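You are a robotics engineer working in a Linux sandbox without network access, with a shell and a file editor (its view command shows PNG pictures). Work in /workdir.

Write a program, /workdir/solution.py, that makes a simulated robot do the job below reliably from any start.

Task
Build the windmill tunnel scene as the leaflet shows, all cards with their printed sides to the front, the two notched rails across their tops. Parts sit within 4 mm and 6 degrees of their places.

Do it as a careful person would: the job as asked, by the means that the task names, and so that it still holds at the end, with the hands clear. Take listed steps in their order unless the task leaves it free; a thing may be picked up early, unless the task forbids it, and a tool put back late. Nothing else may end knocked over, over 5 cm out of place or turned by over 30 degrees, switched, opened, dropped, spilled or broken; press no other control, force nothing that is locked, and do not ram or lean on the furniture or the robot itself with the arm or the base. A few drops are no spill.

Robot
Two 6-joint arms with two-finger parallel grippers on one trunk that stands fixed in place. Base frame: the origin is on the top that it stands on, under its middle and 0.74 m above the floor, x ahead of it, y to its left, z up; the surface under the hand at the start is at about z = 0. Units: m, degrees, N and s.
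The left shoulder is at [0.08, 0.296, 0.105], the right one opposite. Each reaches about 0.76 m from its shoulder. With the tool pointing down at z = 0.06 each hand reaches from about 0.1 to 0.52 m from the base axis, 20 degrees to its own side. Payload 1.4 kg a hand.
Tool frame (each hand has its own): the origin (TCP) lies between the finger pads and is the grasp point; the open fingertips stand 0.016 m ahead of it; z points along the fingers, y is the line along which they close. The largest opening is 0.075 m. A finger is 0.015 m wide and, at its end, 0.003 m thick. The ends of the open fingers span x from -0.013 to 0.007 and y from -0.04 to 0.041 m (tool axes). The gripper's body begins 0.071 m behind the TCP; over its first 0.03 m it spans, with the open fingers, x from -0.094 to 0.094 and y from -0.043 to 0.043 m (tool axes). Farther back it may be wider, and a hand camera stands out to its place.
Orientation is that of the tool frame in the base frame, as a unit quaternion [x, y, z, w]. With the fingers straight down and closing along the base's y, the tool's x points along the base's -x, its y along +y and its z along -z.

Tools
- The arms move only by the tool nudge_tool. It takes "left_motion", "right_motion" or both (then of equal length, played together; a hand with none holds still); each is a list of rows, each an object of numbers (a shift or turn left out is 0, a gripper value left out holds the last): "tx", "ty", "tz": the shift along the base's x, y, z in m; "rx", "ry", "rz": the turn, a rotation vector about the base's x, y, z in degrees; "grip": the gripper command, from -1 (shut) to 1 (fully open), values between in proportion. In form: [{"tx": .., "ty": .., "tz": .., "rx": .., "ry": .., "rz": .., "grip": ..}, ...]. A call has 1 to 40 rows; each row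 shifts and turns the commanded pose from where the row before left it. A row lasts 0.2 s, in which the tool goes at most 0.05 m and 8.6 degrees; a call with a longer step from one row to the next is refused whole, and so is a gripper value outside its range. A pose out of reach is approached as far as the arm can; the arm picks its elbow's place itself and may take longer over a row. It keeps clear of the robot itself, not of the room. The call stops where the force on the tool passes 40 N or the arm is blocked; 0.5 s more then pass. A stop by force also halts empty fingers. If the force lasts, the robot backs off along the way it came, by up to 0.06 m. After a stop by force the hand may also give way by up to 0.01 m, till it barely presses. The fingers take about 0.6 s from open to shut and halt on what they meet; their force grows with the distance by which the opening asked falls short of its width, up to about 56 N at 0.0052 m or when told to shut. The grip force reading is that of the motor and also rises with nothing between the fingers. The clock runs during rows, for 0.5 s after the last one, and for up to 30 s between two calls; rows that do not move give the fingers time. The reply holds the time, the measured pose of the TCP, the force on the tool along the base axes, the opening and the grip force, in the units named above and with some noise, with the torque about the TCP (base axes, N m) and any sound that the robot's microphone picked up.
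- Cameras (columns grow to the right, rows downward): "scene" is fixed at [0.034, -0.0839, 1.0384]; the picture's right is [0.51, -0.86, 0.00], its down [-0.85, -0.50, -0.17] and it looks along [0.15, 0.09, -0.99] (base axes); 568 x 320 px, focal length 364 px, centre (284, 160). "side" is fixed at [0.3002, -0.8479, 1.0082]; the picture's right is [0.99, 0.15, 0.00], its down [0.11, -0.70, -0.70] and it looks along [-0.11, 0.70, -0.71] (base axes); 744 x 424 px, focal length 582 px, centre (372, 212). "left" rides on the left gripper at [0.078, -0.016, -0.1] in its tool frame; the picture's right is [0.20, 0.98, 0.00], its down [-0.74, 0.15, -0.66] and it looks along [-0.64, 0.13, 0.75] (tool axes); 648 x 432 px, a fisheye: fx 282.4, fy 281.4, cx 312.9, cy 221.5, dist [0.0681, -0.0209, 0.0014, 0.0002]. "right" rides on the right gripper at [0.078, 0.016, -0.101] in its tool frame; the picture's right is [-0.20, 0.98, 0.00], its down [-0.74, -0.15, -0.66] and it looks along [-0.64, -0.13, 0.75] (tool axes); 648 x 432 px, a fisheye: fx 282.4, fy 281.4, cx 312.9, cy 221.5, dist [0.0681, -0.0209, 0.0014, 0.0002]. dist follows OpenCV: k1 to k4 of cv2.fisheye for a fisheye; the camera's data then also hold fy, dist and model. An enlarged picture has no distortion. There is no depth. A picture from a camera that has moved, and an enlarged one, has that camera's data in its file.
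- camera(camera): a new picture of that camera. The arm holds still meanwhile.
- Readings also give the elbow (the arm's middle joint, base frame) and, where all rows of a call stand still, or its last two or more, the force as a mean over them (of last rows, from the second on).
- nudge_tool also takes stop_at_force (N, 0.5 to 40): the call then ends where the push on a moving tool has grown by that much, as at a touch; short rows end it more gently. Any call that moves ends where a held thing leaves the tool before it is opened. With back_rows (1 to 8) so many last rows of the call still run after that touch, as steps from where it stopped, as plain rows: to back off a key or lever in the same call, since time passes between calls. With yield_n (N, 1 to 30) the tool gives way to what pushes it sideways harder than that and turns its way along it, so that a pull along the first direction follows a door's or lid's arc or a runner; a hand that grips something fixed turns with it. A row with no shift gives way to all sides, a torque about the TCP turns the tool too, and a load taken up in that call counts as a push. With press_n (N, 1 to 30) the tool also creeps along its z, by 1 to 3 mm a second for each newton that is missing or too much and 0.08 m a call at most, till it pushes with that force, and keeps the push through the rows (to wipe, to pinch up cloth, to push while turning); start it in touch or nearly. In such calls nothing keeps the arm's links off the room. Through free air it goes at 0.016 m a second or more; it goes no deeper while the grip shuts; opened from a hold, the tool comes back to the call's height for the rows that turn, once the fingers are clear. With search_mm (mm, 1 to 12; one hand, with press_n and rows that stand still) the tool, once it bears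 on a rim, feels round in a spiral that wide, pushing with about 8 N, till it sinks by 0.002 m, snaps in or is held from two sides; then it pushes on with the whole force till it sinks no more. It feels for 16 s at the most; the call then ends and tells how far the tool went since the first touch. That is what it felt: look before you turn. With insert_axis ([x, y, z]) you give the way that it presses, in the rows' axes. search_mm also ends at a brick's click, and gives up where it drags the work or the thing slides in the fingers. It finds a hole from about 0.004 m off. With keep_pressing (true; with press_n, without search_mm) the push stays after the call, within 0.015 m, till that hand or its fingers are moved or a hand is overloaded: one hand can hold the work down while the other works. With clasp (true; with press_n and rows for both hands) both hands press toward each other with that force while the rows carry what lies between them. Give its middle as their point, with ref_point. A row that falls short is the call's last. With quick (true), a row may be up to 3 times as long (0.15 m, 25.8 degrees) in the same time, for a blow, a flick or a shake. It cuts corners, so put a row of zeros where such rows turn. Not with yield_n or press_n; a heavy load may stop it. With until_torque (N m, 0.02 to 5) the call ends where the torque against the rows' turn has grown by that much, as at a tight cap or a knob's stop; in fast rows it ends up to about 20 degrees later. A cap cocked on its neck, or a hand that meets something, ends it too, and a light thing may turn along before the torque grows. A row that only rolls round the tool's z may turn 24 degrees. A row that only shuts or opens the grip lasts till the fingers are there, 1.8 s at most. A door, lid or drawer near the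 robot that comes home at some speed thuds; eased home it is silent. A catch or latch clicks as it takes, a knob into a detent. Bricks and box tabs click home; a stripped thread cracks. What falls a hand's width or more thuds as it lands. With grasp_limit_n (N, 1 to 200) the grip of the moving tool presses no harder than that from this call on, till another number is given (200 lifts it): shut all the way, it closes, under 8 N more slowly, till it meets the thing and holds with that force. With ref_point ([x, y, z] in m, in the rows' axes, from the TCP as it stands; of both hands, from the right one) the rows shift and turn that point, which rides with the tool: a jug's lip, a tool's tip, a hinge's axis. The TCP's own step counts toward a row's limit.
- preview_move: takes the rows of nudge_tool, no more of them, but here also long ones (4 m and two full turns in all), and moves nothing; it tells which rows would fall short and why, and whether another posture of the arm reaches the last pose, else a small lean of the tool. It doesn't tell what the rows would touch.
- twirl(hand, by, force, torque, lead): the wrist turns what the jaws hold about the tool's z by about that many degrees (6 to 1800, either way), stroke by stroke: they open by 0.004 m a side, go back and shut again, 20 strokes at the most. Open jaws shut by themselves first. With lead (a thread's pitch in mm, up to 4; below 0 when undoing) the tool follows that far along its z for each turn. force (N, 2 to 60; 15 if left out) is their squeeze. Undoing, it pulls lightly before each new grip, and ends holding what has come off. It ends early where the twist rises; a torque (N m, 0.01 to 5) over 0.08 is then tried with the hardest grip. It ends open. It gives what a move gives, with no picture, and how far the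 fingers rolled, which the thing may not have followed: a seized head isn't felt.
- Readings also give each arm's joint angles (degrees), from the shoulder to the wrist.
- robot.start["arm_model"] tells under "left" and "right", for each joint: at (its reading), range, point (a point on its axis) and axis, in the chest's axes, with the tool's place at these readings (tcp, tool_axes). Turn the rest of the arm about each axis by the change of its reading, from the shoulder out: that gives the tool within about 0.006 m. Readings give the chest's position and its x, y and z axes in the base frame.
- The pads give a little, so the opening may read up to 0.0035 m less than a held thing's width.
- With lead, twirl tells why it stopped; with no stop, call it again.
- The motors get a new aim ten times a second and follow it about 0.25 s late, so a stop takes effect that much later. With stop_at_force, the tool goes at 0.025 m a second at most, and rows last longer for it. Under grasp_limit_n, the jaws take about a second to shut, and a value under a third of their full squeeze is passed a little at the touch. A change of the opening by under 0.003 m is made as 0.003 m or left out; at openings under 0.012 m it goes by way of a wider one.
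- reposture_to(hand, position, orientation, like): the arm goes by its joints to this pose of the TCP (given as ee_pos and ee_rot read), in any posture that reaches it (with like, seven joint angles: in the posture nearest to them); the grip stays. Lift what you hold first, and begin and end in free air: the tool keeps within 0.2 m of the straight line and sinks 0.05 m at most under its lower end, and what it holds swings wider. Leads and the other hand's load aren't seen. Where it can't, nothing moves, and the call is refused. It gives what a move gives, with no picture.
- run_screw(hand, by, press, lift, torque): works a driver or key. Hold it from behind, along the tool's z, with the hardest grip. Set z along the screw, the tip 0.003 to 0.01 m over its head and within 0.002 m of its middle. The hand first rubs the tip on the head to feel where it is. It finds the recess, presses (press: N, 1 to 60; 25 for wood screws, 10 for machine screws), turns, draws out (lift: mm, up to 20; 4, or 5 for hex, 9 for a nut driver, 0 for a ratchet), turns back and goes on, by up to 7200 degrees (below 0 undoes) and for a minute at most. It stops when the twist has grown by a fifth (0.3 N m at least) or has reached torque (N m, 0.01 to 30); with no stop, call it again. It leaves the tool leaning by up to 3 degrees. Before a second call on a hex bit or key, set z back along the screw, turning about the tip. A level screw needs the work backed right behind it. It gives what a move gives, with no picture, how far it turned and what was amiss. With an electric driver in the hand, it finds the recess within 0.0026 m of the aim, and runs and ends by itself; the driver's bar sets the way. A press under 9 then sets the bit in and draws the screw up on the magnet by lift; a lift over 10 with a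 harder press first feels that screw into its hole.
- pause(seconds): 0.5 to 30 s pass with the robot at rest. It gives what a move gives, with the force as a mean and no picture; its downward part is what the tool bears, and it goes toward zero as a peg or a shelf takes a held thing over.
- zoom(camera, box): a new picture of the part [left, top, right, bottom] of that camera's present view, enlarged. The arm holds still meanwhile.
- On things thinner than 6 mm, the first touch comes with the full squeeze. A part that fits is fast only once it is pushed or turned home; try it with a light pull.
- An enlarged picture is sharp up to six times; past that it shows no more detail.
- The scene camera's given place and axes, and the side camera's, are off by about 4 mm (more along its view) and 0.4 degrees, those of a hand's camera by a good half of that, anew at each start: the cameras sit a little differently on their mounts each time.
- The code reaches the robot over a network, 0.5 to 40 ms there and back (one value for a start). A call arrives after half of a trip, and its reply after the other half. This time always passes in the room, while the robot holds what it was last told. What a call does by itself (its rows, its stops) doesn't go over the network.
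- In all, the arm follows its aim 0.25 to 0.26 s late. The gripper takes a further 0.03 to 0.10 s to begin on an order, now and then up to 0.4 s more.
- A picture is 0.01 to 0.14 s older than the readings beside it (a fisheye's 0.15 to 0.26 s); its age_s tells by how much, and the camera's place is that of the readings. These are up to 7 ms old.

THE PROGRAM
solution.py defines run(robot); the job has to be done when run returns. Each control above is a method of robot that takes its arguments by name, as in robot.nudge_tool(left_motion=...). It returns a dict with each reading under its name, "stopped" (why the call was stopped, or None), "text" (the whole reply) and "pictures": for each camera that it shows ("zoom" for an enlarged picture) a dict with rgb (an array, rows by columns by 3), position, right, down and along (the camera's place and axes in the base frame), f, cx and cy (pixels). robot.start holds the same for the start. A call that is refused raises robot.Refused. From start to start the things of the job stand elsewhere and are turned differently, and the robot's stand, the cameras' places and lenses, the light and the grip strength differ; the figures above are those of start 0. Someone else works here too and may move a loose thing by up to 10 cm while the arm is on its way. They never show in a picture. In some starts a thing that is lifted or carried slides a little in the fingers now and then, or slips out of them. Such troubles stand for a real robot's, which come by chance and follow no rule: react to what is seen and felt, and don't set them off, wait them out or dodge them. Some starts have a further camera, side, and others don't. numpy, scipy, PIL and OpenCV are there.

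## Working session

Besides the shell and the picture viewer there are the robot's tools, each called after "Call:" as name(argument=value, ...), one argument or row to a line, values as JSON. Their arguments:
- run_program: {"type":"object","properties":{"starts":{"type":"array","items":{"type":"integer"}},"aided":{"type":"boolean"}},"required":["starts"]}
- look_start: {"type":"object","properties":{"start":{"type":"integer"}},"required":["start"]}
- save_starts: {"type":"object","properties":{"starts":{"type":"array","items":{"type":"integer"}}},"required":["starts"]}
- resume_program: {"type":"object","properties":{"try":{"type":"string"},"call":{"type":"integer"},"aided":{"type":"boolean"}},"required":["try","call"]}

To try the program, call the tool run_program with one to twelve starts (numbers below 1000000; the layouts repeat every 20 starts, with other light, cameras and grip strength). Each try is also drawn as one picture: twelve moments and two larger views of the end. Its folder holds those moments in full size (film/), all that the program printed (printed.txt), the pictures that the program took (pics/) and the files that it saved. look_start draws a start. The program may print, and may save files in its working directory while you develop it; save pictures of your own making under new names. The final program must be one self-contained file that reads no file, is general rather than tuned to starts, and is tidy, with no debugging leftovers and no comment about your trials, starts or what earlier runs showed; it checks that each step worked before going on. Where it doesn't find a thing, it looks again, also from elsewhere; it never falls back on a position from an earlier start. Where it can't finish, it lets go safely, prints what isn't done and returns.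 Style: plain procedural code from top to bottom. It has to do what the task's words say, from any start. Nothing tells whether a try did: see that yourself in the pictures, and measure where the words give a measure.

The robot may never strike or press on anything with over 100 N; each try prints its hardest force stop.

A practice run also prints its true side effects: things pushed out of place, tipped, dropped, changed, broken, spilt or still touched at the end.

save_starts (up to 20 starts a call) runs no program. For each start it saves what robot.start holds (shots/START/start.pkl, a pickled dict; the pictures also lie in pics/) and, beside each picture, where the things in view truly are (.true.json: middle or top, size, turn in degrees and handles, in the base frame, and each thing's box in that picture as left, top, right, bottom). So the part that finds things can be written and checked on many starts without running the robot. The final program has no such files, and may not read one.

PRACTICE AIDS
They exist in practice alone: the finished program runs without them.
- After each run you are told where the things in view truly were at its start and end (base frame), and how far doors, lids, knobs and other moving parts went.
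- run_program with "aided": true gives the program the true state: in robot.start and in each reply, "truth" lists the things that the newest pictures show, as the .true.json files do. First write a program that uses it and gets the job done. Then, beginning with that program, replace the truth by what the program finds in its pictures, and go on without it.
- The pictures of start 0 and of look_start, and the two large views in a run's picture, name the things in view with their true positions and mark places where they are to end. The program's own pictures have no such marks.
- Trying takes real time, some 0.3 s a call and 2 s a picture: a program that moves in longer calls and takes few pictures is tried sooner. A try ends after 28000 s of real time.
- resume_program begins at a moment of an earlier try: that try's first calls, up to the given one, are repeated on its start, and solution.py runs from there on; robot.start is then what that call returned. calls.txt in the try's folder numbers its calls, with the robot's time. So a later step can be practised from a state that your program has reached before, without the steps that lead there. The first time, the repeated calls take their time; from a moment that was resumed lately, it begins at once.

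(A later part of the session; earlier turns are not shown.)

View /workdir/dev/scenes0.png

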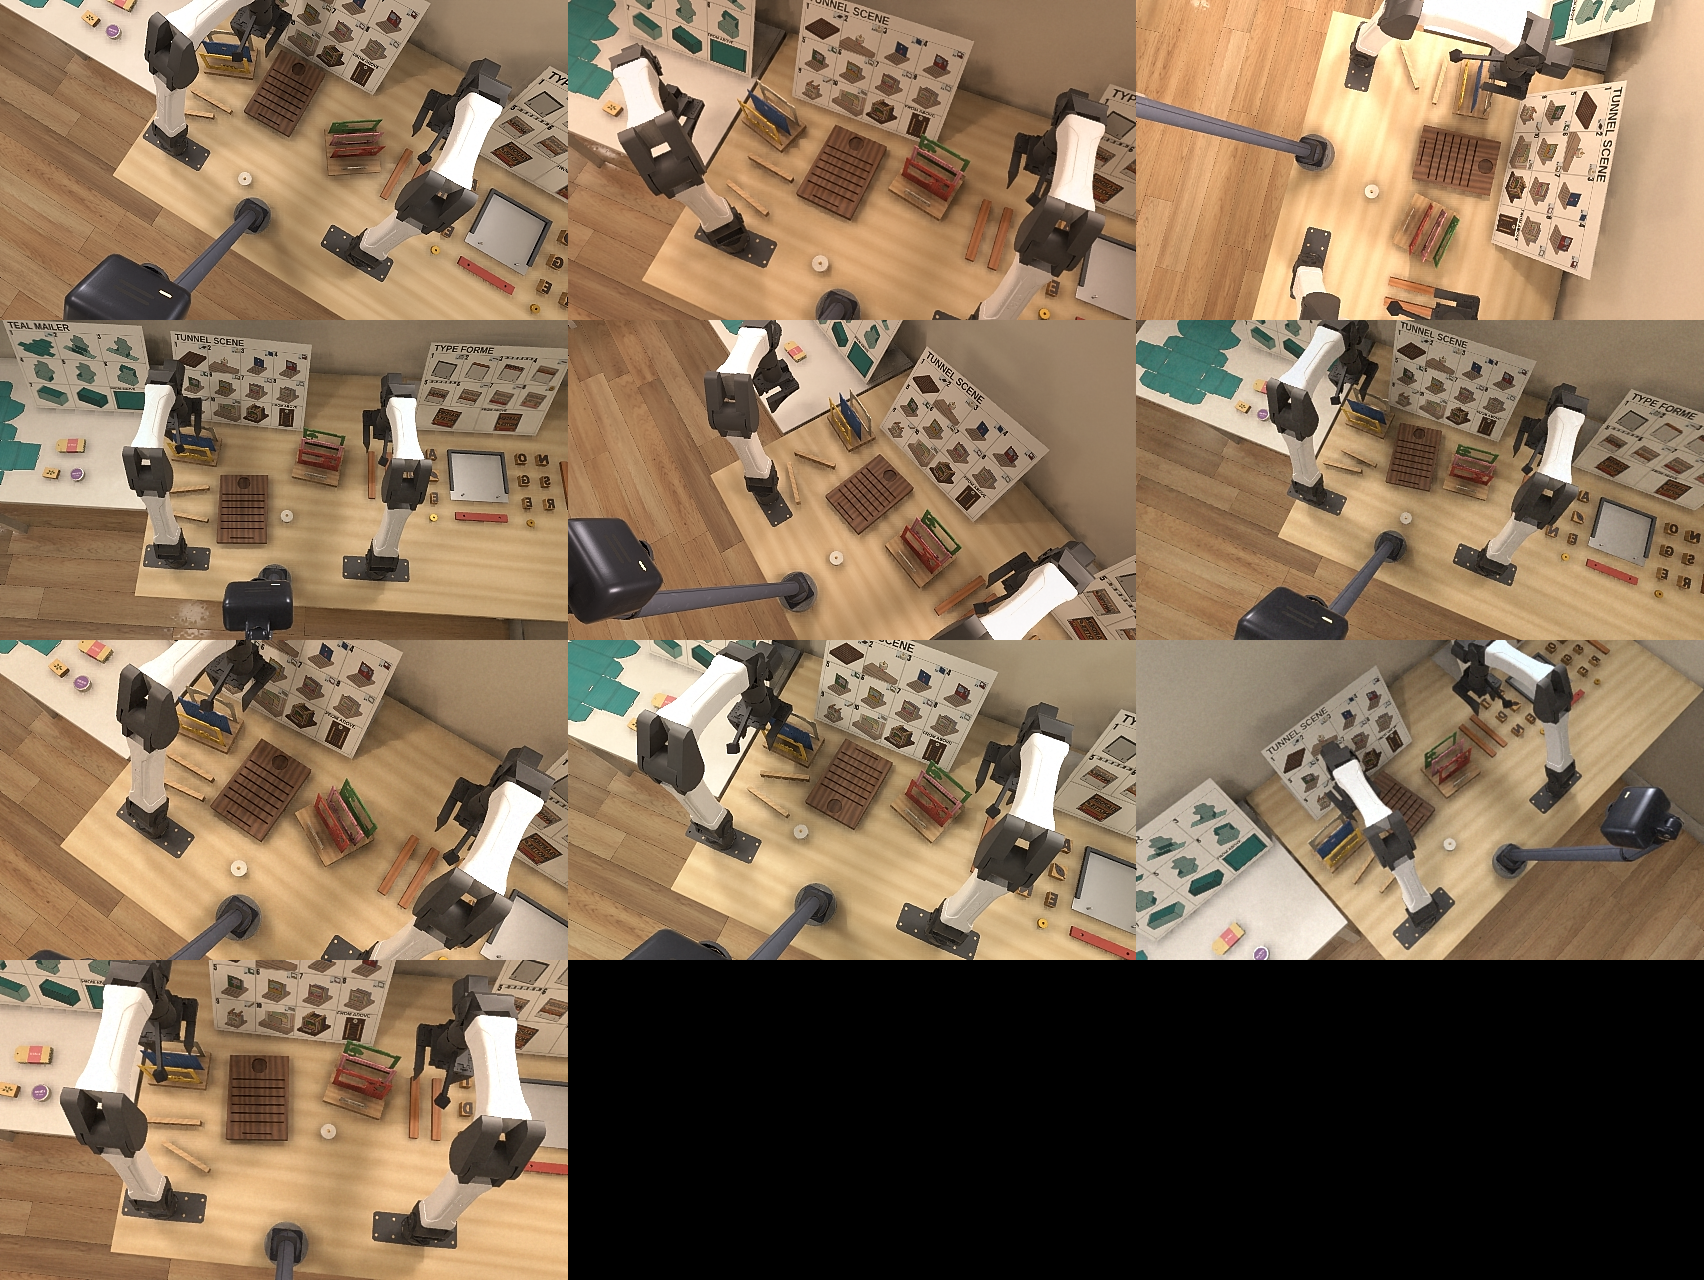

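View /workdir/dev/scenes1.png

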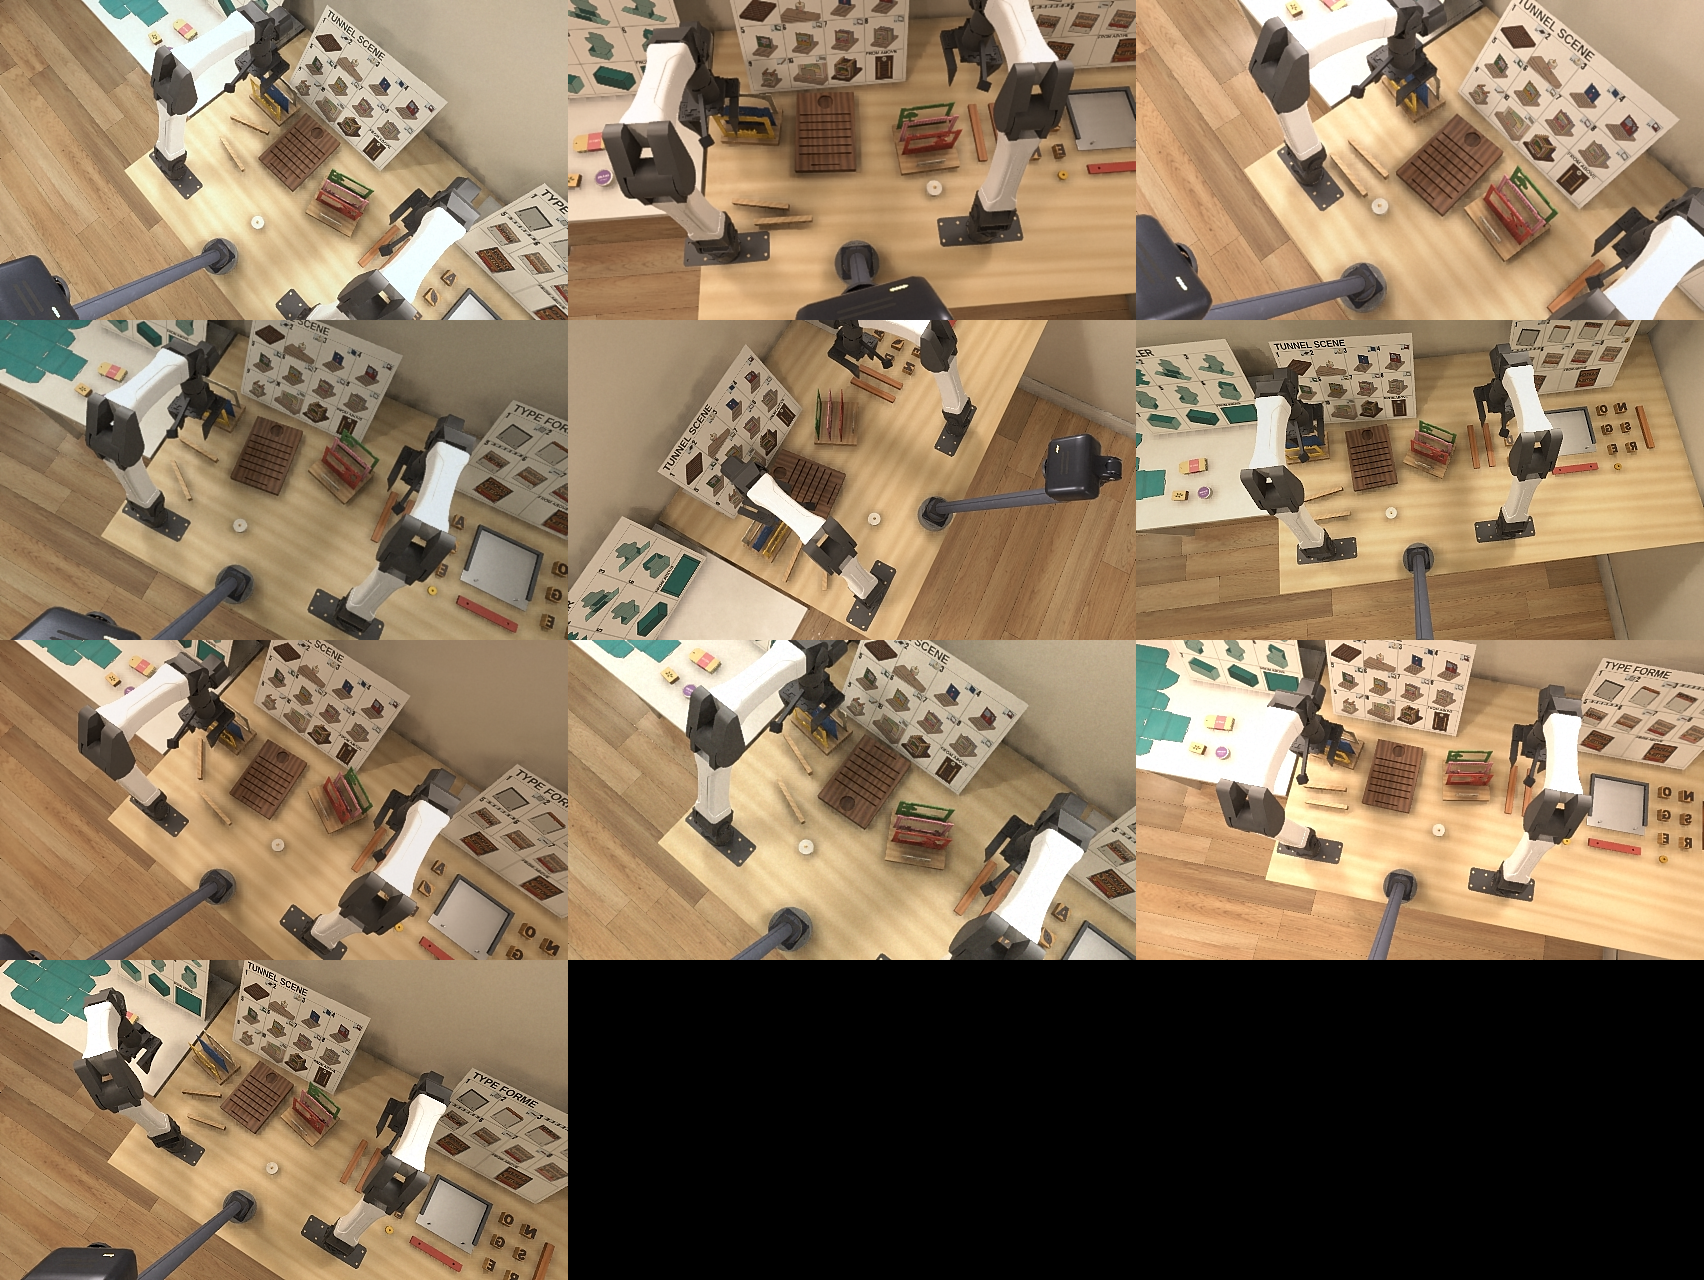

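```bash
cd /workdir; for n in "slotted base" "tea light" "blue sky" "pink tulip" "notched" "white title" "cream" ; do grep -h "$n" dev/lay.txt | awk '{$1=$1};1' | sed 's/\[0.152, 0.218, 0.024\]//; s/\[0.038, 0.038, 0.035\]//; s/\[0.13, 0.003, 0.116\]//; s/\[0.012, 0.136, 0.024\]//; s/\[0.07, 0.002, 0.036\]//' | sed 's/^[a-z ]*//' | tr '\n' ';'; echo " <- $n"; done
cat > solution.py <<'E'
import numpy as np
def proj(p, X):
    d = np.array(X)-p['position']
    return p['cx']+p['f']*d@p['right']/(d@p['along']), p['cy']+p['f']*d@p['down']/(d@p['along'])
def run(robot):
    print(robot.start.keys())
    print([m for m in dir(robot) if not m.startswith('_')])
    r = robot.zoom(camera='side', box=[370,85,545,250])
    print(r['text'])
    for b in ([385,95,470,160],[455,110,540,185],[375,150,460,215],[440,170,525,245]):
        robot.zoom(camera='side', box=b)
    for b in ([225,0,305,60],[300,10,390,85],[215,55,305,120],[295,70,385,145], [220,115,330,225],[325,125,410,225],[160,70,240,220]):
        r=robot.zoom(camera='scene', box=b)
    print({k:(v if k!='rgb' else v.shape) for k,v in r['pictures']['zoom'].items()})
E
```

```text
[0.353, 0.106, 0.012]  -89.0 0;[0.325, 0.128, 0.012]  -94.0 0;[0.382, 0.072, 0.012]  -89.0 0;[0.221, 0.113, 0.012]  -87.0 0;[0.321, 0.136, 0.012]  -83.0 0;[0.31, 0.044, 0.012]  -80.0 0;[0.281, 0.136, 0.012]  -90.0 0;[0.331, 0.051, 0.012]  83.0 0;[0.375, 0.133, 0.012]  -82.0 0;[0.346, 0.104, 0.012]  -85.0 0;[0.389, 0.079, 0.012]  -87.0 0;[0.339, 0.054, 0.012]  -93.0 0;[0.335, 0.102, 0.012]  -83.0 0;[0.375, 0.1, 0.012]  -84.0 0;[0.4, 0.101, 0.012]  -85.0 0;[0.362, 0.125, 0.012]  -86.0 0;[0.35, 0.089, 0.012]  -86.0 0;[0.405, 0.097, 0.012]  94.0 0;[0.332, 0.091, 0.012]  -91.0 0;[0.338, 0.151, 0.012]  -96.0 0; <- slotted base
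[0.077, 0.074, 0.018]  -74.0 0;[0.086, 0.083, 0.018]  -95.0 0;[0.176, -0.065, 0.018]  -136.0 0;[0.204, -0.025, 0.018]  -104.0 0;[0.133, 0.023, 0.018]  49.0 0;[0.102, -0.01, 0.018]  -165.0 0;[0.09, 0.066, 0.018]  -139.0 0;[0.154, 0.115, 0.018]  16.0 0;[0.164, 0.092, 0.018]  151.0 0;[0.275, -0.078, 0.018]  -104.0 0;[0.143, 0.001, 0.018]  -44.0 0;[0.166, -0.203, 0.018]  153.0 0;[0.139, 0.123, 0.018]  2.0 0;[0.146, 0.068, 0.018]  -102.0 0;[0.155, 0.098, 0.018]  -91.0 0;[0.158, 0.074, 0.018]  135.0 0;[0.201, -0.064, 0.018]  -128.0 0;[0.171, 0.101, 0.018]  24.0 0;[0.186, -0.083, 0.018]  -97.0 0;[0.153, -0.022, 0.018]  -109.0 0; <- tea light
[0.358, 0.298, 0.063]  -67.0 2;[0.381, 0.356, 0.063]  -107.0 2;[0.386, 0.275, 0.063]  -87.0 2;[0.414, 0.283, 0.063]  -96.0 2;[0.399, 0.362, 0.063]  -93.0 2;[0.38, 0.244, 0.063]  -91.0 2;[0.345, 0.345, 0.063]  -80.0 2;[0.382, 0.247, 0.063]  -94.0 2;[0.398, 0.341, 0.063]  -87.0 2;[0.402, 0.314, 0.063]  -90.0 2;[0.448, 0.263, 0.063]  -89.0 2;[0.369, 0.243, 0.063]  -97.0 2;[0.393, 0.315, 0.063]  -94.0 2;[0.438, 0.313, 0.063]  -89.0 2;[0.409, 0.284, 0.063]  -92.0 2;[0.423, 0.347, 0.063]  -89.0 2;[0.401, 0.294, 0.063]  -92.0 2;[0.456, 0.292, 0.063]  -97.0 2;[0.388, 0.29, 0.063]  -99.0 2;[0.374, 0.346, 0.063]  -103.0 0; <- blue sky
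[0.32, -0.136, 0.063]  -56.0 2;[0.395, -0.088, 0.063]  -101.0 2;[0.363, -0.132, 0.063]  -103.0 2;[0.41, -0.121, 0.063]  -100.0 2;[0.361, -0.087, 0.063]  -86.0 2;[0.335, -0.151, 0.063]  -84.0 2;[0.319, -0.073, 0.063]  -117.0 2;[0.369, -0.177, 0.063]  -112.0 2;[0.361, -0.093, 0.063]  -95.0 2;[0.42, -0.151, 0.063]  -104.0 2;[0.374, -0.117, 0.063]  -72.0 2;[0.3, -0.197, 0.063]  -86.0 2;[0.368, -0.085, 0.063]  -94.0 2;[0.446, -0.128, 0.063]  -108.0 2;[0.426, -0.118, 0.063]  -65.0 2;[0.369, -0.093, 0.063]  -120.0 2;[0.434, -0.141, 0.063]  -118.0 2;[0.384, -0.095, 0.063]  -61.0 2;[0.382, -0.137, 0.063]  -80.0 2;[0.384, -0.048, 0.063]  -104.0 2; <- pink tulip
[0.161, 0.311, 0.012]  22.0 0;[0.222, 0.279, 0.012]  1.0 0;[0.165, 0.32, 0.012]  -16.0 0;[0.262, 0.303, 0.012]  172.0 0;[0.194, 0.3, 0.012]  32.0 0;[0.288, 0.28, 0.012]  178.0 0;[0.186, 0.285, 0.012]  -8.0 0;[0.274, 0.294, 0.012]  9.0 0;[0.145, 0.288, 0.012]  -17.0 0;[0.24, 0.323, 0.012]  35.0 0;[0.185, 0.259, 0.012]  7.0 0;[0.236, 0.221, 0.012]  -5.0 0;[0.169, 0.305, 0.012]  9.0 0;[0.228, 0.317, 0.012]  3.0 0;[0.195, 0.232, 0.012]  -13.0 0;[0.28, 0.223, 0.012]  16.0 0;[0.211, 0.276, 0.012]  7.0 0;[0.294, 0.319, 0.012]  13.0 0;[0.18, 0.263, 0.012]  -26.0 0;[0.263, 0.307, 0.012]  2.0 0;[0.227, 0.219, 0.012]  -9.0 0;[0.333, 0.256, 0.012]  22.0 0;[0.114, 0.166, 0.012]  -1.0 0;[0.158, 0.219, 0.012]  -10.0 0;[0.129, 0.234, 0.012]  0.0 0;[0.191, 0.238, 0.012]  5.0 0;[0.187, 0.29, 0.012]  -36.0 0;[0.295, 0.295, 0.012]  -5.0 0;[0.219, 0.293, 0.012]  28.0 0;[0.31, 0.319, 0.012]  6.0 0;[0.173, 0.278, 0.012]  2.0 0;[0.25, 0.299, 0.012]  -169.0 0;[0.174, 0.159, 0.012]  -9.0 0;[0.268, 0.306, 0.012]  130.0 0;[0.239, 0.213, 0.012]  -20.0 0;[0.352, 0.287, 0.012]  -18.0 0;[0.201, 0.279, 0.012]  2.0 0;[0.254, 0.297, 0.012]  5.0 0;[0.173, 0.25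, 0.012]  -169.0 0;[0.249, 0.323, 0.012]  24.0 0; <- notched
[0.26, -0.178, 0.023]  -56.0 0;[0.322, -0.074, 0.023]  -101.0 0;[0.291, -0.116, 0.023]  -103.0 0;[0.337, -0.108, 0.023]  -100.0 0;[0.288, -0.092, 0.023]  -86.0 0;[0.262, -0.158, 0.023]  -84.0 0;[0.253, -0.04, 0.023]  -117.0 0;[0.301, -0.149, 0.023]  -112.0 0;[0.288, -0.087, 0.023]  -95.0 0;[0.349, -0.134, 0.023]  -104.0 0;[0.304, -0.139, 0.023]  -72.0 0;[0.227, -0.201, 0.023]  -86.0 0;[0.294, -0.079, 0.023]  -94.0 0;[0.376, -0.105, 0.023]  -108.0 0;[0.359, -0.149, 0.023]  -65.0 0;[0.305, -0.056, 0.023]  -120.0 0;[0.369, -0.106, 0.023]  -118.0 0;[0.32, -0.131, 0.023]  -61.0 0;[0.31, -0.15, 0.023]  -80.0 0;[0.312, -0.03, 0.023]  -104.0 0; <- white title
[0.392, 0.311, 0.063]  -67.0 2;[0.416, 0.345, 0.063]  -107.0 2;[0.422, 0.277, 0.063]  -87.0 2;[0.45, 0.279, 0.063]  -96.0 2;[0.434, 0.36, 0.063]  -93.0 2;[0.42, 0.244, 0.063]  -91.0 3;[0.38, 0.351, 0.063]  -80.0 2;[0.418, 0.245, 0.063]  -94.0 2;[0.434, 0.342, 0.063]  -87.0 2;[0.438, 0.314, 0.063]  -90.0 2;[0.483, 0.263, 0.063]  -89.0 2;[0.405, 0.238, 0.063]  -97.0 2;[0.429, 0.312, 0.063]  -94.0 2;[0.474, 0.314, 0.063]  -89.0 2;[0.445, 0.282, 0.063]  -92.0 2;[0.459, 0.348, 0.063]  -89.0 2;[0.437, 0.293, 0.063]  -92.0 2;[0.492, 0.288, 0.063]  -97.0 2;[0.424, 0.284, 0.063]  -99.0 2;[0.406, 0.339, 0.063]  -103.0 3; <- cream
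```

Call:
run_program(
  starts=[1],
  aided=true,
)

```text
start 1: the program ran to its end; ended at 0 s after 12 calls; force stops 0; side effects: none; picture: runs/003_start1/film.png
truly, at the start (base frame, m): slotted base middle [0.325, 0.128, 0.012], turned -94.0 degrees; cream arch card middle [0.416, 0.345, 0.063], turned -107.0 degrees; pink tulip card middle [0.395, -0.088, 0.063], turned -101.0 degrees; yellow fence card middle [0.347, 0.366, 0.063], turned -107.0 degrees; green tree card middle [0.43, -0.095, 0.063], turned -101.0 degrees; red windmill card middle [0.359, -0.081, 0.063], turned -101.0 degrees; blue sky card middle [0.381, 0.356, 0.063], turned -107.0 degrees; white title card middle [0.322, -0.074, 0.023], turned -101.0 degrees; battery tea light middle [0.086, 0.083, 0.018], turned -95.0 degrees; notched top rail middle [0.165, 0.32, 0.012], turned -16.0 degrees; notched top rail middle [0.262, 0.303, 0.012], turned 172.0 degrees; letter t block middle [0.39, -0.367, 0.012], turned -90.0 degrees; spacing stick middle [0.31, -0.295, 0.007], turned 0.0 degrees; spacing stick middle [0.31, -0.24, 0.007], turned 0.0 degrees; letter d block middle [0.315, -0.367, 0.012], turned -90.0 degrees; letter a block middle [0.39, -0.435, 0.012], turned -90.0 degrees
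truly, at the end (base frame, m): slotted base middle [0.325, 0.128, 0.012], turned -94.0 degrees; cream arch card middle [0.416, 0.345, 0.063], turned -107.0 degrees; pink tulip card middle [0.395, -0.088, 0.063], turned -101.0 degrees; yellow fence card middle [0.347, 0.366, 0.063], turned -107.0 degrees; green tree card middle [0.43, -0.095, 0.063], turned -101.0 degrees; red windmill card middle [0.359, -0.081, 0.063], turned -101.0 degrees; blue sky card middle [0.381, 0.356, 0.063], turned -107.0 degrees; white title card middle [0.322, -0.074, 0.023], turned -101.0 degrees; battery tea light middle [0.086, 0.083, 0.018], turned -95.0 degrees; notched top rail middle [0.165, 0.32, 0.012], turned -16.0 degrees; notched top rail middle [0.262, 0.303, 0.012], turned 172.0 degrees; letter t block middle [0.39, -0.367, 0.012], turned -90.0 degrees; spacing stick middle [0.31, -0.295, 0.007], turned 0.0 degrees; spacing stick middle [0.31, -0.24, 0.007], turned 0.0 degrees; letter d block middle [0.315, -0.367, 0.012], turned -90.0 degrees; letter a block middle [0.39, -0.435, 0.012], turned -90.0 degrees
dict_keys(['stopped', 'text', 'clock', 'left_ee_pos', 'left_ee_rot', 'left_contact_force', 'left_moment', 'left_gripper_width', 'left_gripper_force', 'left_joint angles', 'left_elbow', 'right_ee_pos', 'right_ee_rot', 'right_contact_force', 'right_moment', 'right_gripper_width', 'right_gripper_force', 'right_joint angles', 'right_elbow', 'chest position', 'chest axes', 'truth', 'pictures', 'arm_model'])
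['Refused', 'start']
2.57 times; it has an f, cx and cy of its own
{'position': array([-0.0722, -0.0636,  1.0655]), 'right': array([ 0.3855, -0.9227,  0.    ]), 'down': array([-0.8413, -0.3516, -0.4105]), 'along': array([ 0.3788,  0.1583, -0.9118]), 'f': 937.8, 'cx': 463.2, 'cy': 192.0, 'age_s': 0.045, 'rgb': (320, 568, 3)}
```

```bash
cd /workdir; ls -R runs/003_start1 | head -60; cat runs/003_start1/calls.txt; python3 - <<'E'
import cv2,glob,numpy as np
f=sorted(glob.glob('/workdir/runs/003_start1/pics/*zoom*.png'))
print(f)
I=[cv2.imread(x) for x in f]
print([i.shape for i in I])
cv2.imwrite('/workdir/dev/a.png',np.vstack([np.hstack(I[1:3]),np.hstack(I[3:5])]))
cv2.imwrite('/workdir/dev/b.png',np.vstack([np.hstack(I[5:7]),np.hstack(I[7:9])]))
cv2.imwrite('/workdir/dev/c.png',np.hstack(I[9:12]))
E
```

```text
runs/003_start1:
calls.txt
film
film.png
pics
printed.txt
solution.py

runs/003_start1/film:
00_0s.png
01_0s.png
02_0s.png
03_0s.png
04_0s.png
05_0s.png
06_0s.png
07_0s.png
08_0s.png
09_0s.png
10_0s.png
11_0s.png

runs/003_start1/pics:
000_left.json
000_left.png
000_right.json
000_right.png
000_scene.json
000_scene.png
000_side.json
000_side.png
001_zoom.json
001_zoom.png
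002_zoom.json
002_zoom.png
003_zoom.json
003_zoom.png
004_zoom.json
004_zoom.png
005_zoom.json
005_zoom.png
006_zoom.json
006_zoom.png
007_zoom.json
007_zoom.png
008_zoom.json
008_zoom.png
009_zoom.json
009_zoom.png
010_zoom.json
010_zoom.png
011_zoom.json
011_zoom.png
012_zoom.json
012_zoom.png
1 0.0 s zoom
2 0.1 s zoom
3 0.1 s zoom
4 0.1 s zoom
5 0.1 s zoom
6 0.1 s zoom
7 0.2 s zoom
8 0.2 s zoom
9 0.2 s zoom
10 0.2 s zoom
11 0.2 s zoom
12 0.3 s zoom
['/workdir/runs/003_start1/pics/001_zoom.png', '/workdir/runs/003_start1/pics/002_zoom.png', '/workdir/runs/003_start1/pics/003_zoom.png', '/workdir/runs/003_start1/pics/004_zoom.png', '/workdir/runs/003_start1/pics/005_zoom.png', '/workdir/runs/003_start1/pics/006_zoom.png', '/workdir/runs/003_start1/pics/007_zoom.png', '/workdir/runs/003_start1/pics/008_zoom.png', '/workdir/runs/003_start1/pics/009_zoom.png', '/workdir/runs/003_start1/pics/010_zoom.png', '/workdir/runs/003_start1/pics/011_zoom.png', '/workdir/runs/003_start1/pics/012_zoom.png']
[(424, 744, 3), (424, 744, 3), (424, 744, 3), (424, 744, 3), (424, 744, 3), (320, 568, 3), (320, 568, 3), (320, 568, 3), (320, 568, 3), (320, 568, 3), (320, 568, 3), (320, 568, 3)]
```

View /workdir/dev/a.png

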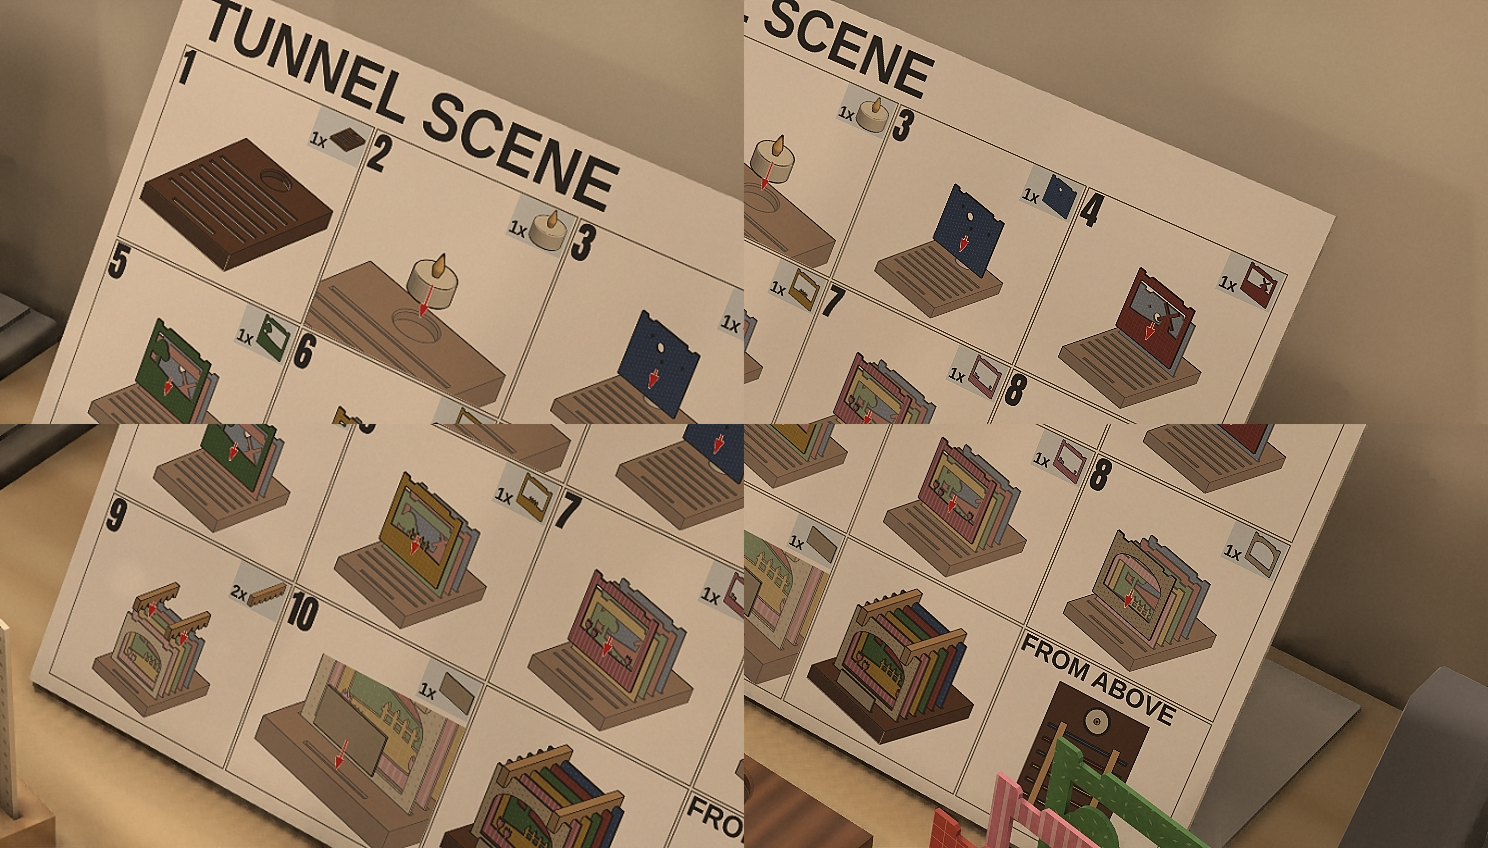

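View /workdir/dev/b.png

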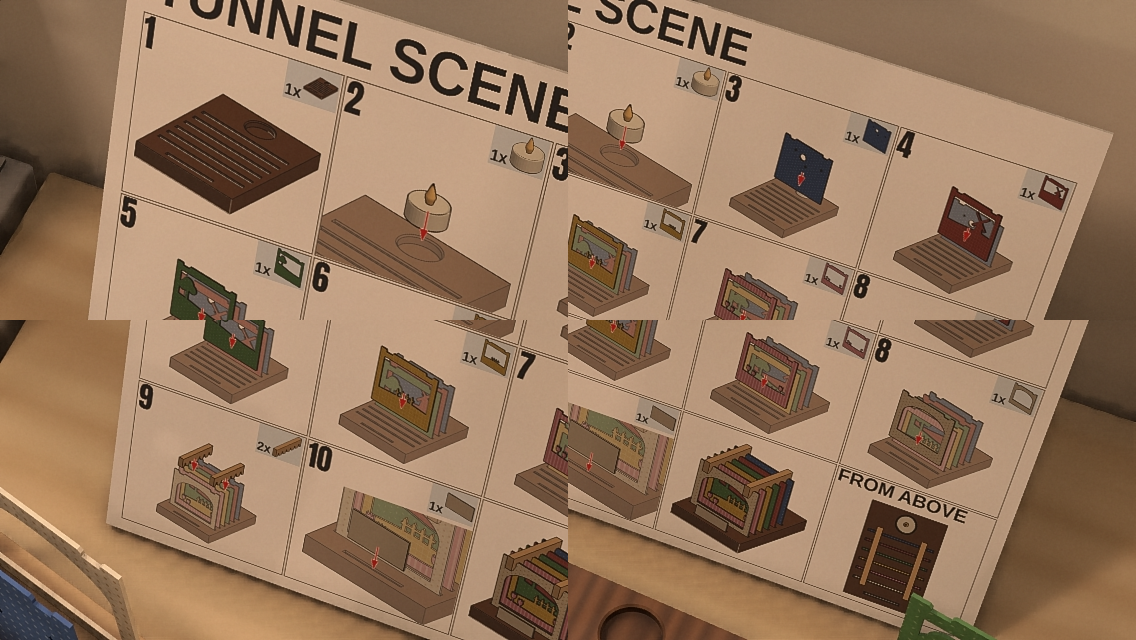

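View /workdir/runs/003_start1/film.png

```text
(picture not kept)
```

View /workdir/dev/c.png

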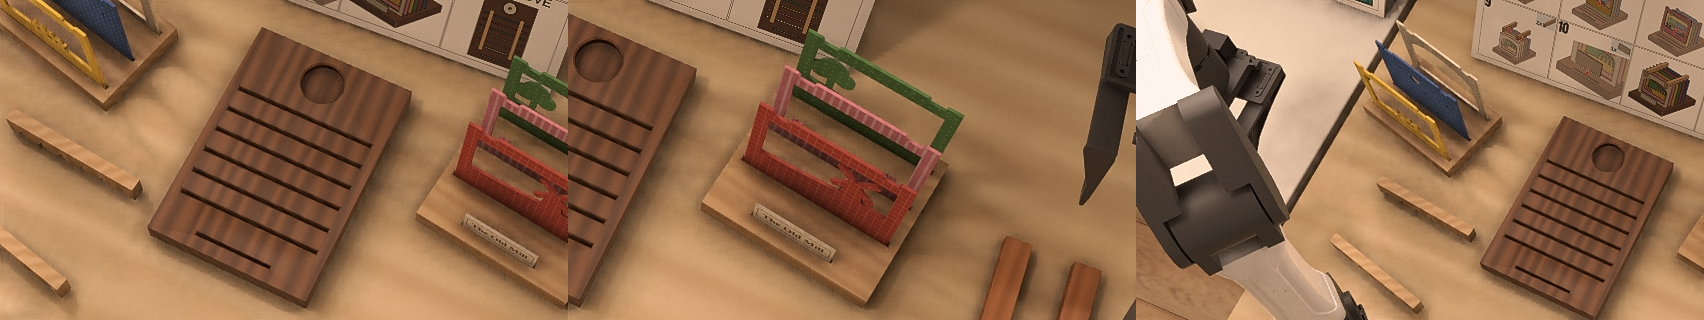

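```bash
cd /workdir; python3 - <<'E'
import cv2,numpy as np
for cam in ('left','right'):
    ims=[cv2.resize(cv2.imread(f'/workdir/shots/{s}/pics/000_{cam}.png'),(486,324),interpolation=cv2.INTER_AREA) for s in (2,3,5,6,7,8,9,10,12,15,17,18)]
    cv2.imwrite(f'/workdir/dev/{cam}.png',np.vstack([np.hstack(ims[i*3:i*3+3]) for i in range(4)]))
import pickle
for s in range(20):
    d=pickle.load(open(f'shots/{s}/start.pkl','rb'))
    p=d['pictures']
    print(s,p['side']['position'],p['side']['f'],p['side']['rgb'].shape,p['left']['f'],p['left']['cx'],p['left']['cy'],p['left']['dist'],p['right']['f'],p['right']['cx'], p['left']['rgb'].shape)
E
```

```text
0 [ 0.3002 -0.8479  1.0082] 582.5 (424, 744, 3) 282.4 312.9 221.5 [ 0.0681 -0.0209  0.0014  0.0002] 282.4 312.9 (432, 648, 3)
1 [-0.4976 -0.5197  1.0809] 582.5 (424, 744, 3) 282.4 312.9 221.5 [ 0.0681 -0.0209  0.0014  0.0002] 282.4 312.9 (432, 648, 3)
2 [-0.2754 -0.5133  1.1089] 582.5 (424, 744, 3) 282.4 312.9 221.5 [ 0.0681 -0.0209  0.0014  0.0002] 282.4 312.9 (432, 648, 3)
3 [-0.2126 -0.3454  0.8168] 582.5 (424, 744, 3) 282.4 312.9 221.5 [ 0.0681 -0.0209  0.0014  0.0002] 282.4 312.9 (432, 648, 3)
4 [-0.5282 -0.7754  1.382 ] 582.5 (424, 744, 3) 282.4 312.9 221.5 [ 0.0681 -0.0209  0.0014  0.0002] 282.4 312.9 (432, 648, 3)
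5 [-0.4459  0.8278  0.8265] 582.5 (424, 744, 3) 282.4 312.9 221.5 [ 0.0681 -0.0209  0.0014  0.0002] 282.4 312.9 (432, 648, 3)
6 [-0.3764 -0.8166  1.46  ] 582.5 (424, 744, 3) 282.4 312.9 221.5 [ 0.0681 -0.0209  0.0014  0.0002] 282.4 312.9 (432, 648, 3)
7 [ 0.5254 -0.3444  0.8583] 497.5 (424, 744, 3) 282.4 312.9 221.5 [ 0.0681 -0.0209  0.0014  0.0002] 282.4 312.9 (432, 648, 3)
8 [-0.1236  1.0323  1.4314] 582.5 (424, 744, 3) 282.4 312.9 221.5 [ 0.0681 -0.0209  0.0014  0.0002] 282.4 312.9 (432, 648, 3)
9 [0.2263 0.8227 1.0701] 582.5 (424, 744, 3) 282.4 312.9 221.5 [ 0.0681 -0.0209  0.0014  0.0002] 282.4 312.9 (432, 648, 3)
10 [-0.3932 -0.6279  1.0251] 582.5 (424, 744, 3) 282.4 312.9 221.5 [ 0.0681 -0.0209  0.0014  0.0002] 282.4 312.9 (432, 648, 3)
11 [ 0.4341 -0.7091  1.0782] 582.5 (424, 744, 3) 282.4 312.9 221.5 [ 0.0681 -0.0209  0.0014  0.0002] 282.4 312.9 (432, 648, 3)
12 [-0.3951 -0.6401  0.9965] 582.5 (424, 744, 3) 282.4 312.9 221.5 [ 0.0681 -0.0209  0.0014  0.0002] 282.4 312.9 (432, 648, 3)
13 [-0.1676  0.7408  1.1237] 582.5 (424, 744, 3) 282.4 312.9 221.5 [ 0.0681 -0.0209  0.0014  0.0002] 282.4 312.9 (432, 648, 3)
14 [-0.4286  0.7861  1.4408] 582.5 (424, 744, 3) 282.4 312.9 221.5 [ 0.0681 -0.0209  0.0014  0.0002] 282.4 312.9 (432, 648, 3)
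15 [-0.2518 -0.4742  0.7213] 582.5 (424, 744, 3) 282.4 312.9 221.5 [ 0.0681 -0.0209  0.0014  0.0002] 282.4 312.9 (432, 648, 3)
16 [-0.0717  0.782   1.0471] 582.5 (424, 744, 3) 282.4 312.9 221.5 [ 0.0681 -0.0209  0.0014  0.0002] 282.4 312.9 (432, 648, 3)
17 [0.2815 1.0567 0.8373] 582.5 (424, 744, 3) 282.4 312.9 221.5 [ 0.0681 -0.0209  0.0014  0.0002] 282.4 312.9 (432, 648, 3)
18 [0.5741 0.7308 1.0951] 582.5 (424, 744, 3) 282.4 312.9 221.5 [ 0.0681 -0.0209  0.0014  0.0002] 282.4 312.9 (432, 648, 3)
19 [-0.2913 -0.5089  0.6525] 582.5 (424, 744, 3) 282.4 312.9 221.5 [ 0.0681 -0.0209  0.0014  0.0002] 282.4 312.9 (432, 648, 3)
```

View /workdir/dev/left.png

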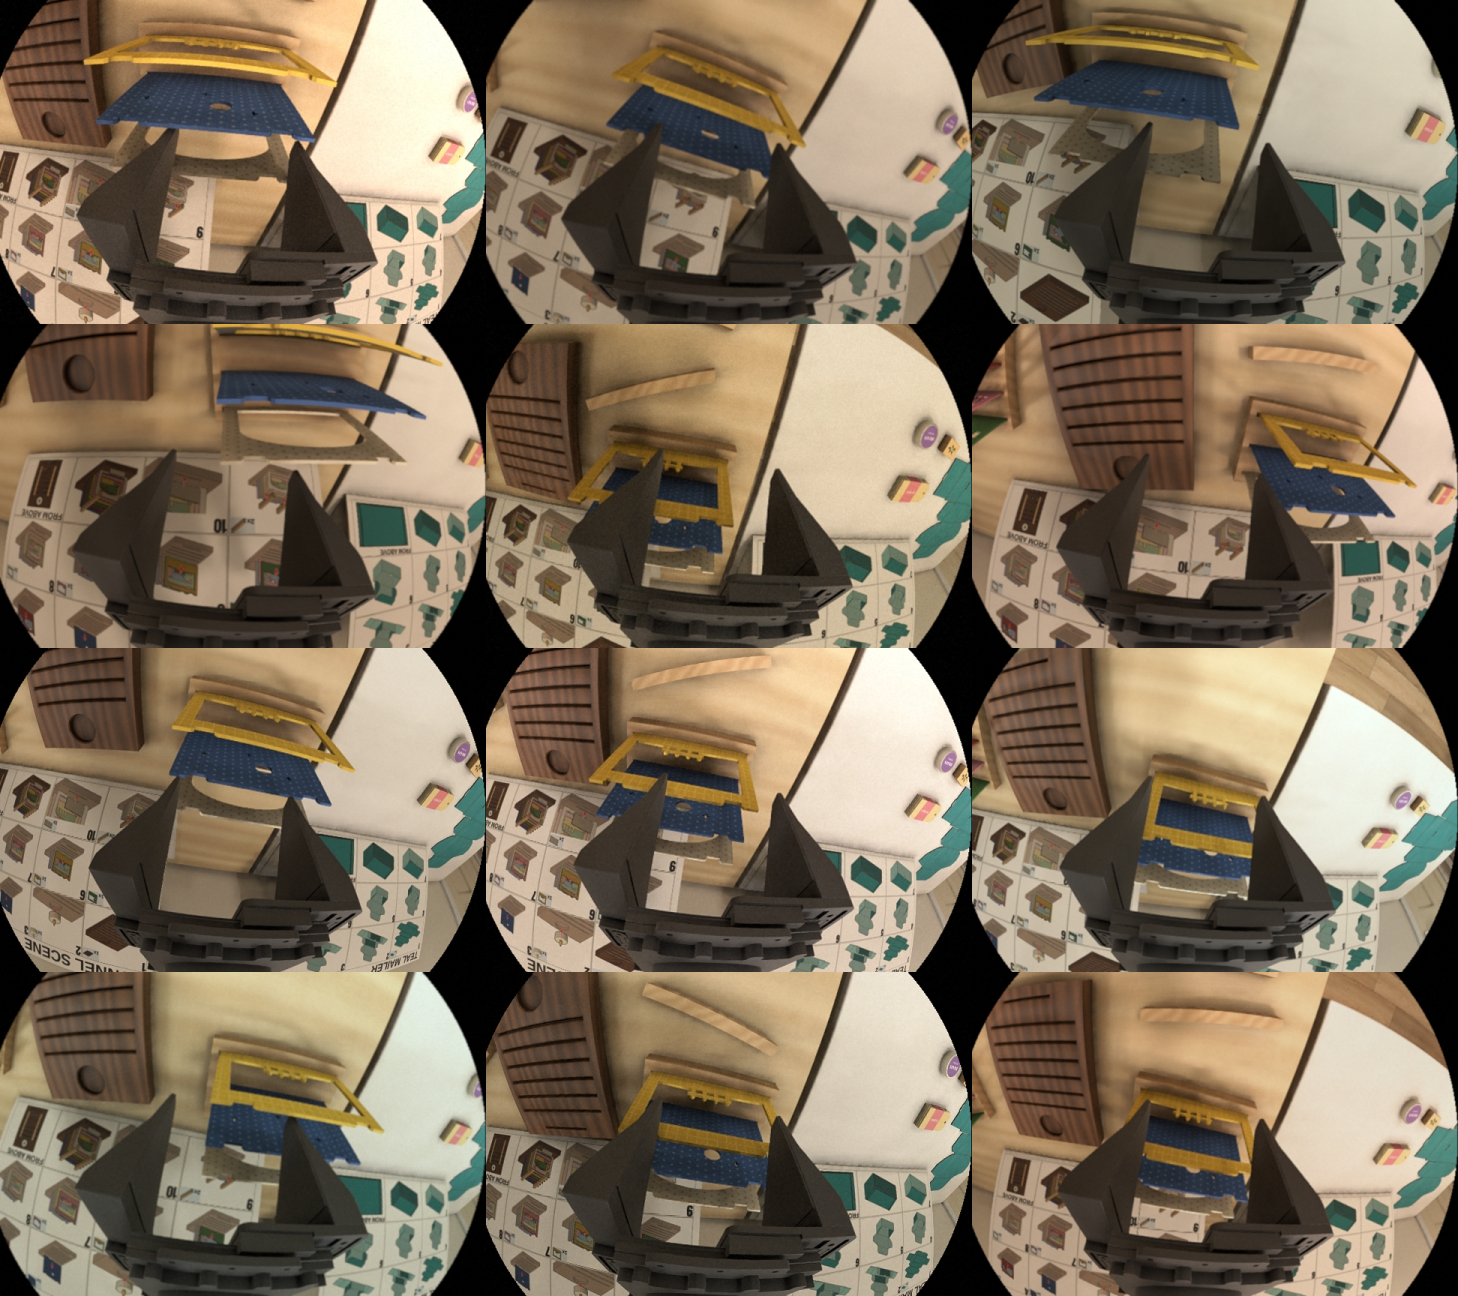

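```bash
cd /workdir
cat > dev/lib0.py <<'E'
import numpy as np, pickle, time
from scipy.spatial.transform import Rotation as Ro
S={}
def down(yaw,tilt=0):
    return Ro.from_euler('z',yaw,degrees=True).as_matrix()@np.diag([-1.,1,-1])@Ro.from_euler('y',tilt,degrees=True).as_matrix()
def init(robot):
    S['robot']=robot; S['r']=robot.start
    for h in('left','right'):
        S[h]=[np.array(robot.start[h+'_ee_pos']),Ro.from_quat(robot.start[h+'_ee_rot']).as_matrix()]
def meas(h):
    r=S['r']; return np.array(r[h+'_ee_pos']),Ro.from_quat(r[h+'_ee_rot']).as_matrix()
def show(h,tag=''):
    p,R=meas(h); r=S['r']
    print(tag,h,'t%.1f'%r['clock'],'p',np.round(p*1000,1),'err',np.round((p-S[h][0])*1000,1),'rerr',np.round(Ro.from_matrix(R@S[h][1].T).as_rotvec(degrees=True),2),'F',r[h+'_contact_force'],'w',r[h+'_gripper_width'],r[h+'_gripper_force'],'q',r[h+'_joint angles'],r['stopped'])
def go(h,p=None,R=None,grip=None,v=0.03,w=7,hold=0,**kw):
    p0,R0=S[h]
    p=p0 if p is None else np.array(p,float); R=R0 if R is None else R
    rv=Ro.from_matrix(R@R0.T).as_rotvec(degrees=True)
    n=int(max(1,np.ceil(np.linalg.norm(p-p0)/v),np.ceil(np.linalg.norm(rv)/w)))
    row=dict(zip(('tx','ty','tz','rx','ry','rz'),map(float,np.r_[(p-p0)/n,rv/n])))
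    if grip is not None: row['grip']=grip
    rows=[row]*n+[{'tx':0.0}]*hold
    while rows:
        S['r']=S['robot'].nudge_tool(**{h+'_motion':rows[:40]},**kw); rows=rows[40:]
    S[h]=[p,R]
    return S['r']
N=[0]
def keep(r,tag):
    N[0]+=1
    pickle.dump(r,open('%03d_%s.pkl'%(N[0],tag),'wb')); return r
def cam(c,tag=''):
    r=S['robot'].camera(camera=c); r['last']={k:v for k,v in S['r'].items() if k!='pictures'}
    return keep(r,c+tag)
def zoom(c,box,tag=''):
    r=S['robot'].zoom(camera=c,box=[float(b) for b in box]); r['last']={k:v for k,v in S['r'].items() if k!='pictures'}
    return keep(r,'z'+c+tag)
E
cat dev/lib0.py > solution.py; cat >> solution.py <<'E'
def run(robot):
    init(robot)
    t=time.time()
    r=go('left',[0.25,0.45,0.22],down(0)); show('left'); print(r['text']); print(r['pictures'].keys(), time.time()-t)
    r=go('left',[0.32,0.25,0.22],down(-90)); show('left')
    r=cam('left'); print(r['text'], r.keys(), time.time()-t)
    go('left',[0.32,0.128,0.16],down(-94)); show('left')
    cam('left')
    zoom('left',[170,20,470,220]); print(time.time()-t)
    go('left',[0.32,0.128,0.08],down(-94)); show('left')
    cam('left')
    zoom('left',[200,20,450,190])
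    zoom('left',[260,0,380,80])
    zoom('left',[260,120,380,200])
    # small steps
    for ax in range(3):
        for sg in (1,-1):
            for i in range(6):
                d=np.zeros(3); d[ax]=0.001*sg
                go('left',S['left'][0]+d); show('left','step%d %d'%(ax,sg))
    print(time.time()-t)
    go('left',[0.32,0.2,0.2],down(-90)); show('left')
    go('left',[0.26,0.3,0.2],down(0)); show('left')
    cam('left')
    go('left',[0.22,0.3,0.08],down(0)); show('left')
    cam('left')
    go('right',[0.39,-0.29,0.2],down(0)); show('right')
    go('right',[0.39,-0.09,0.18],down(79)); show('right')
    cam('right')
    go('right',[0.26,-0.07,0.18],down(0)); show('right')
    cam('right')
    go('right',[0.22,-0.07,0.1],down(0,-30)); show('right')
    cam('right')
    print(time.time()-t)
E
```

```text
(no output)
```

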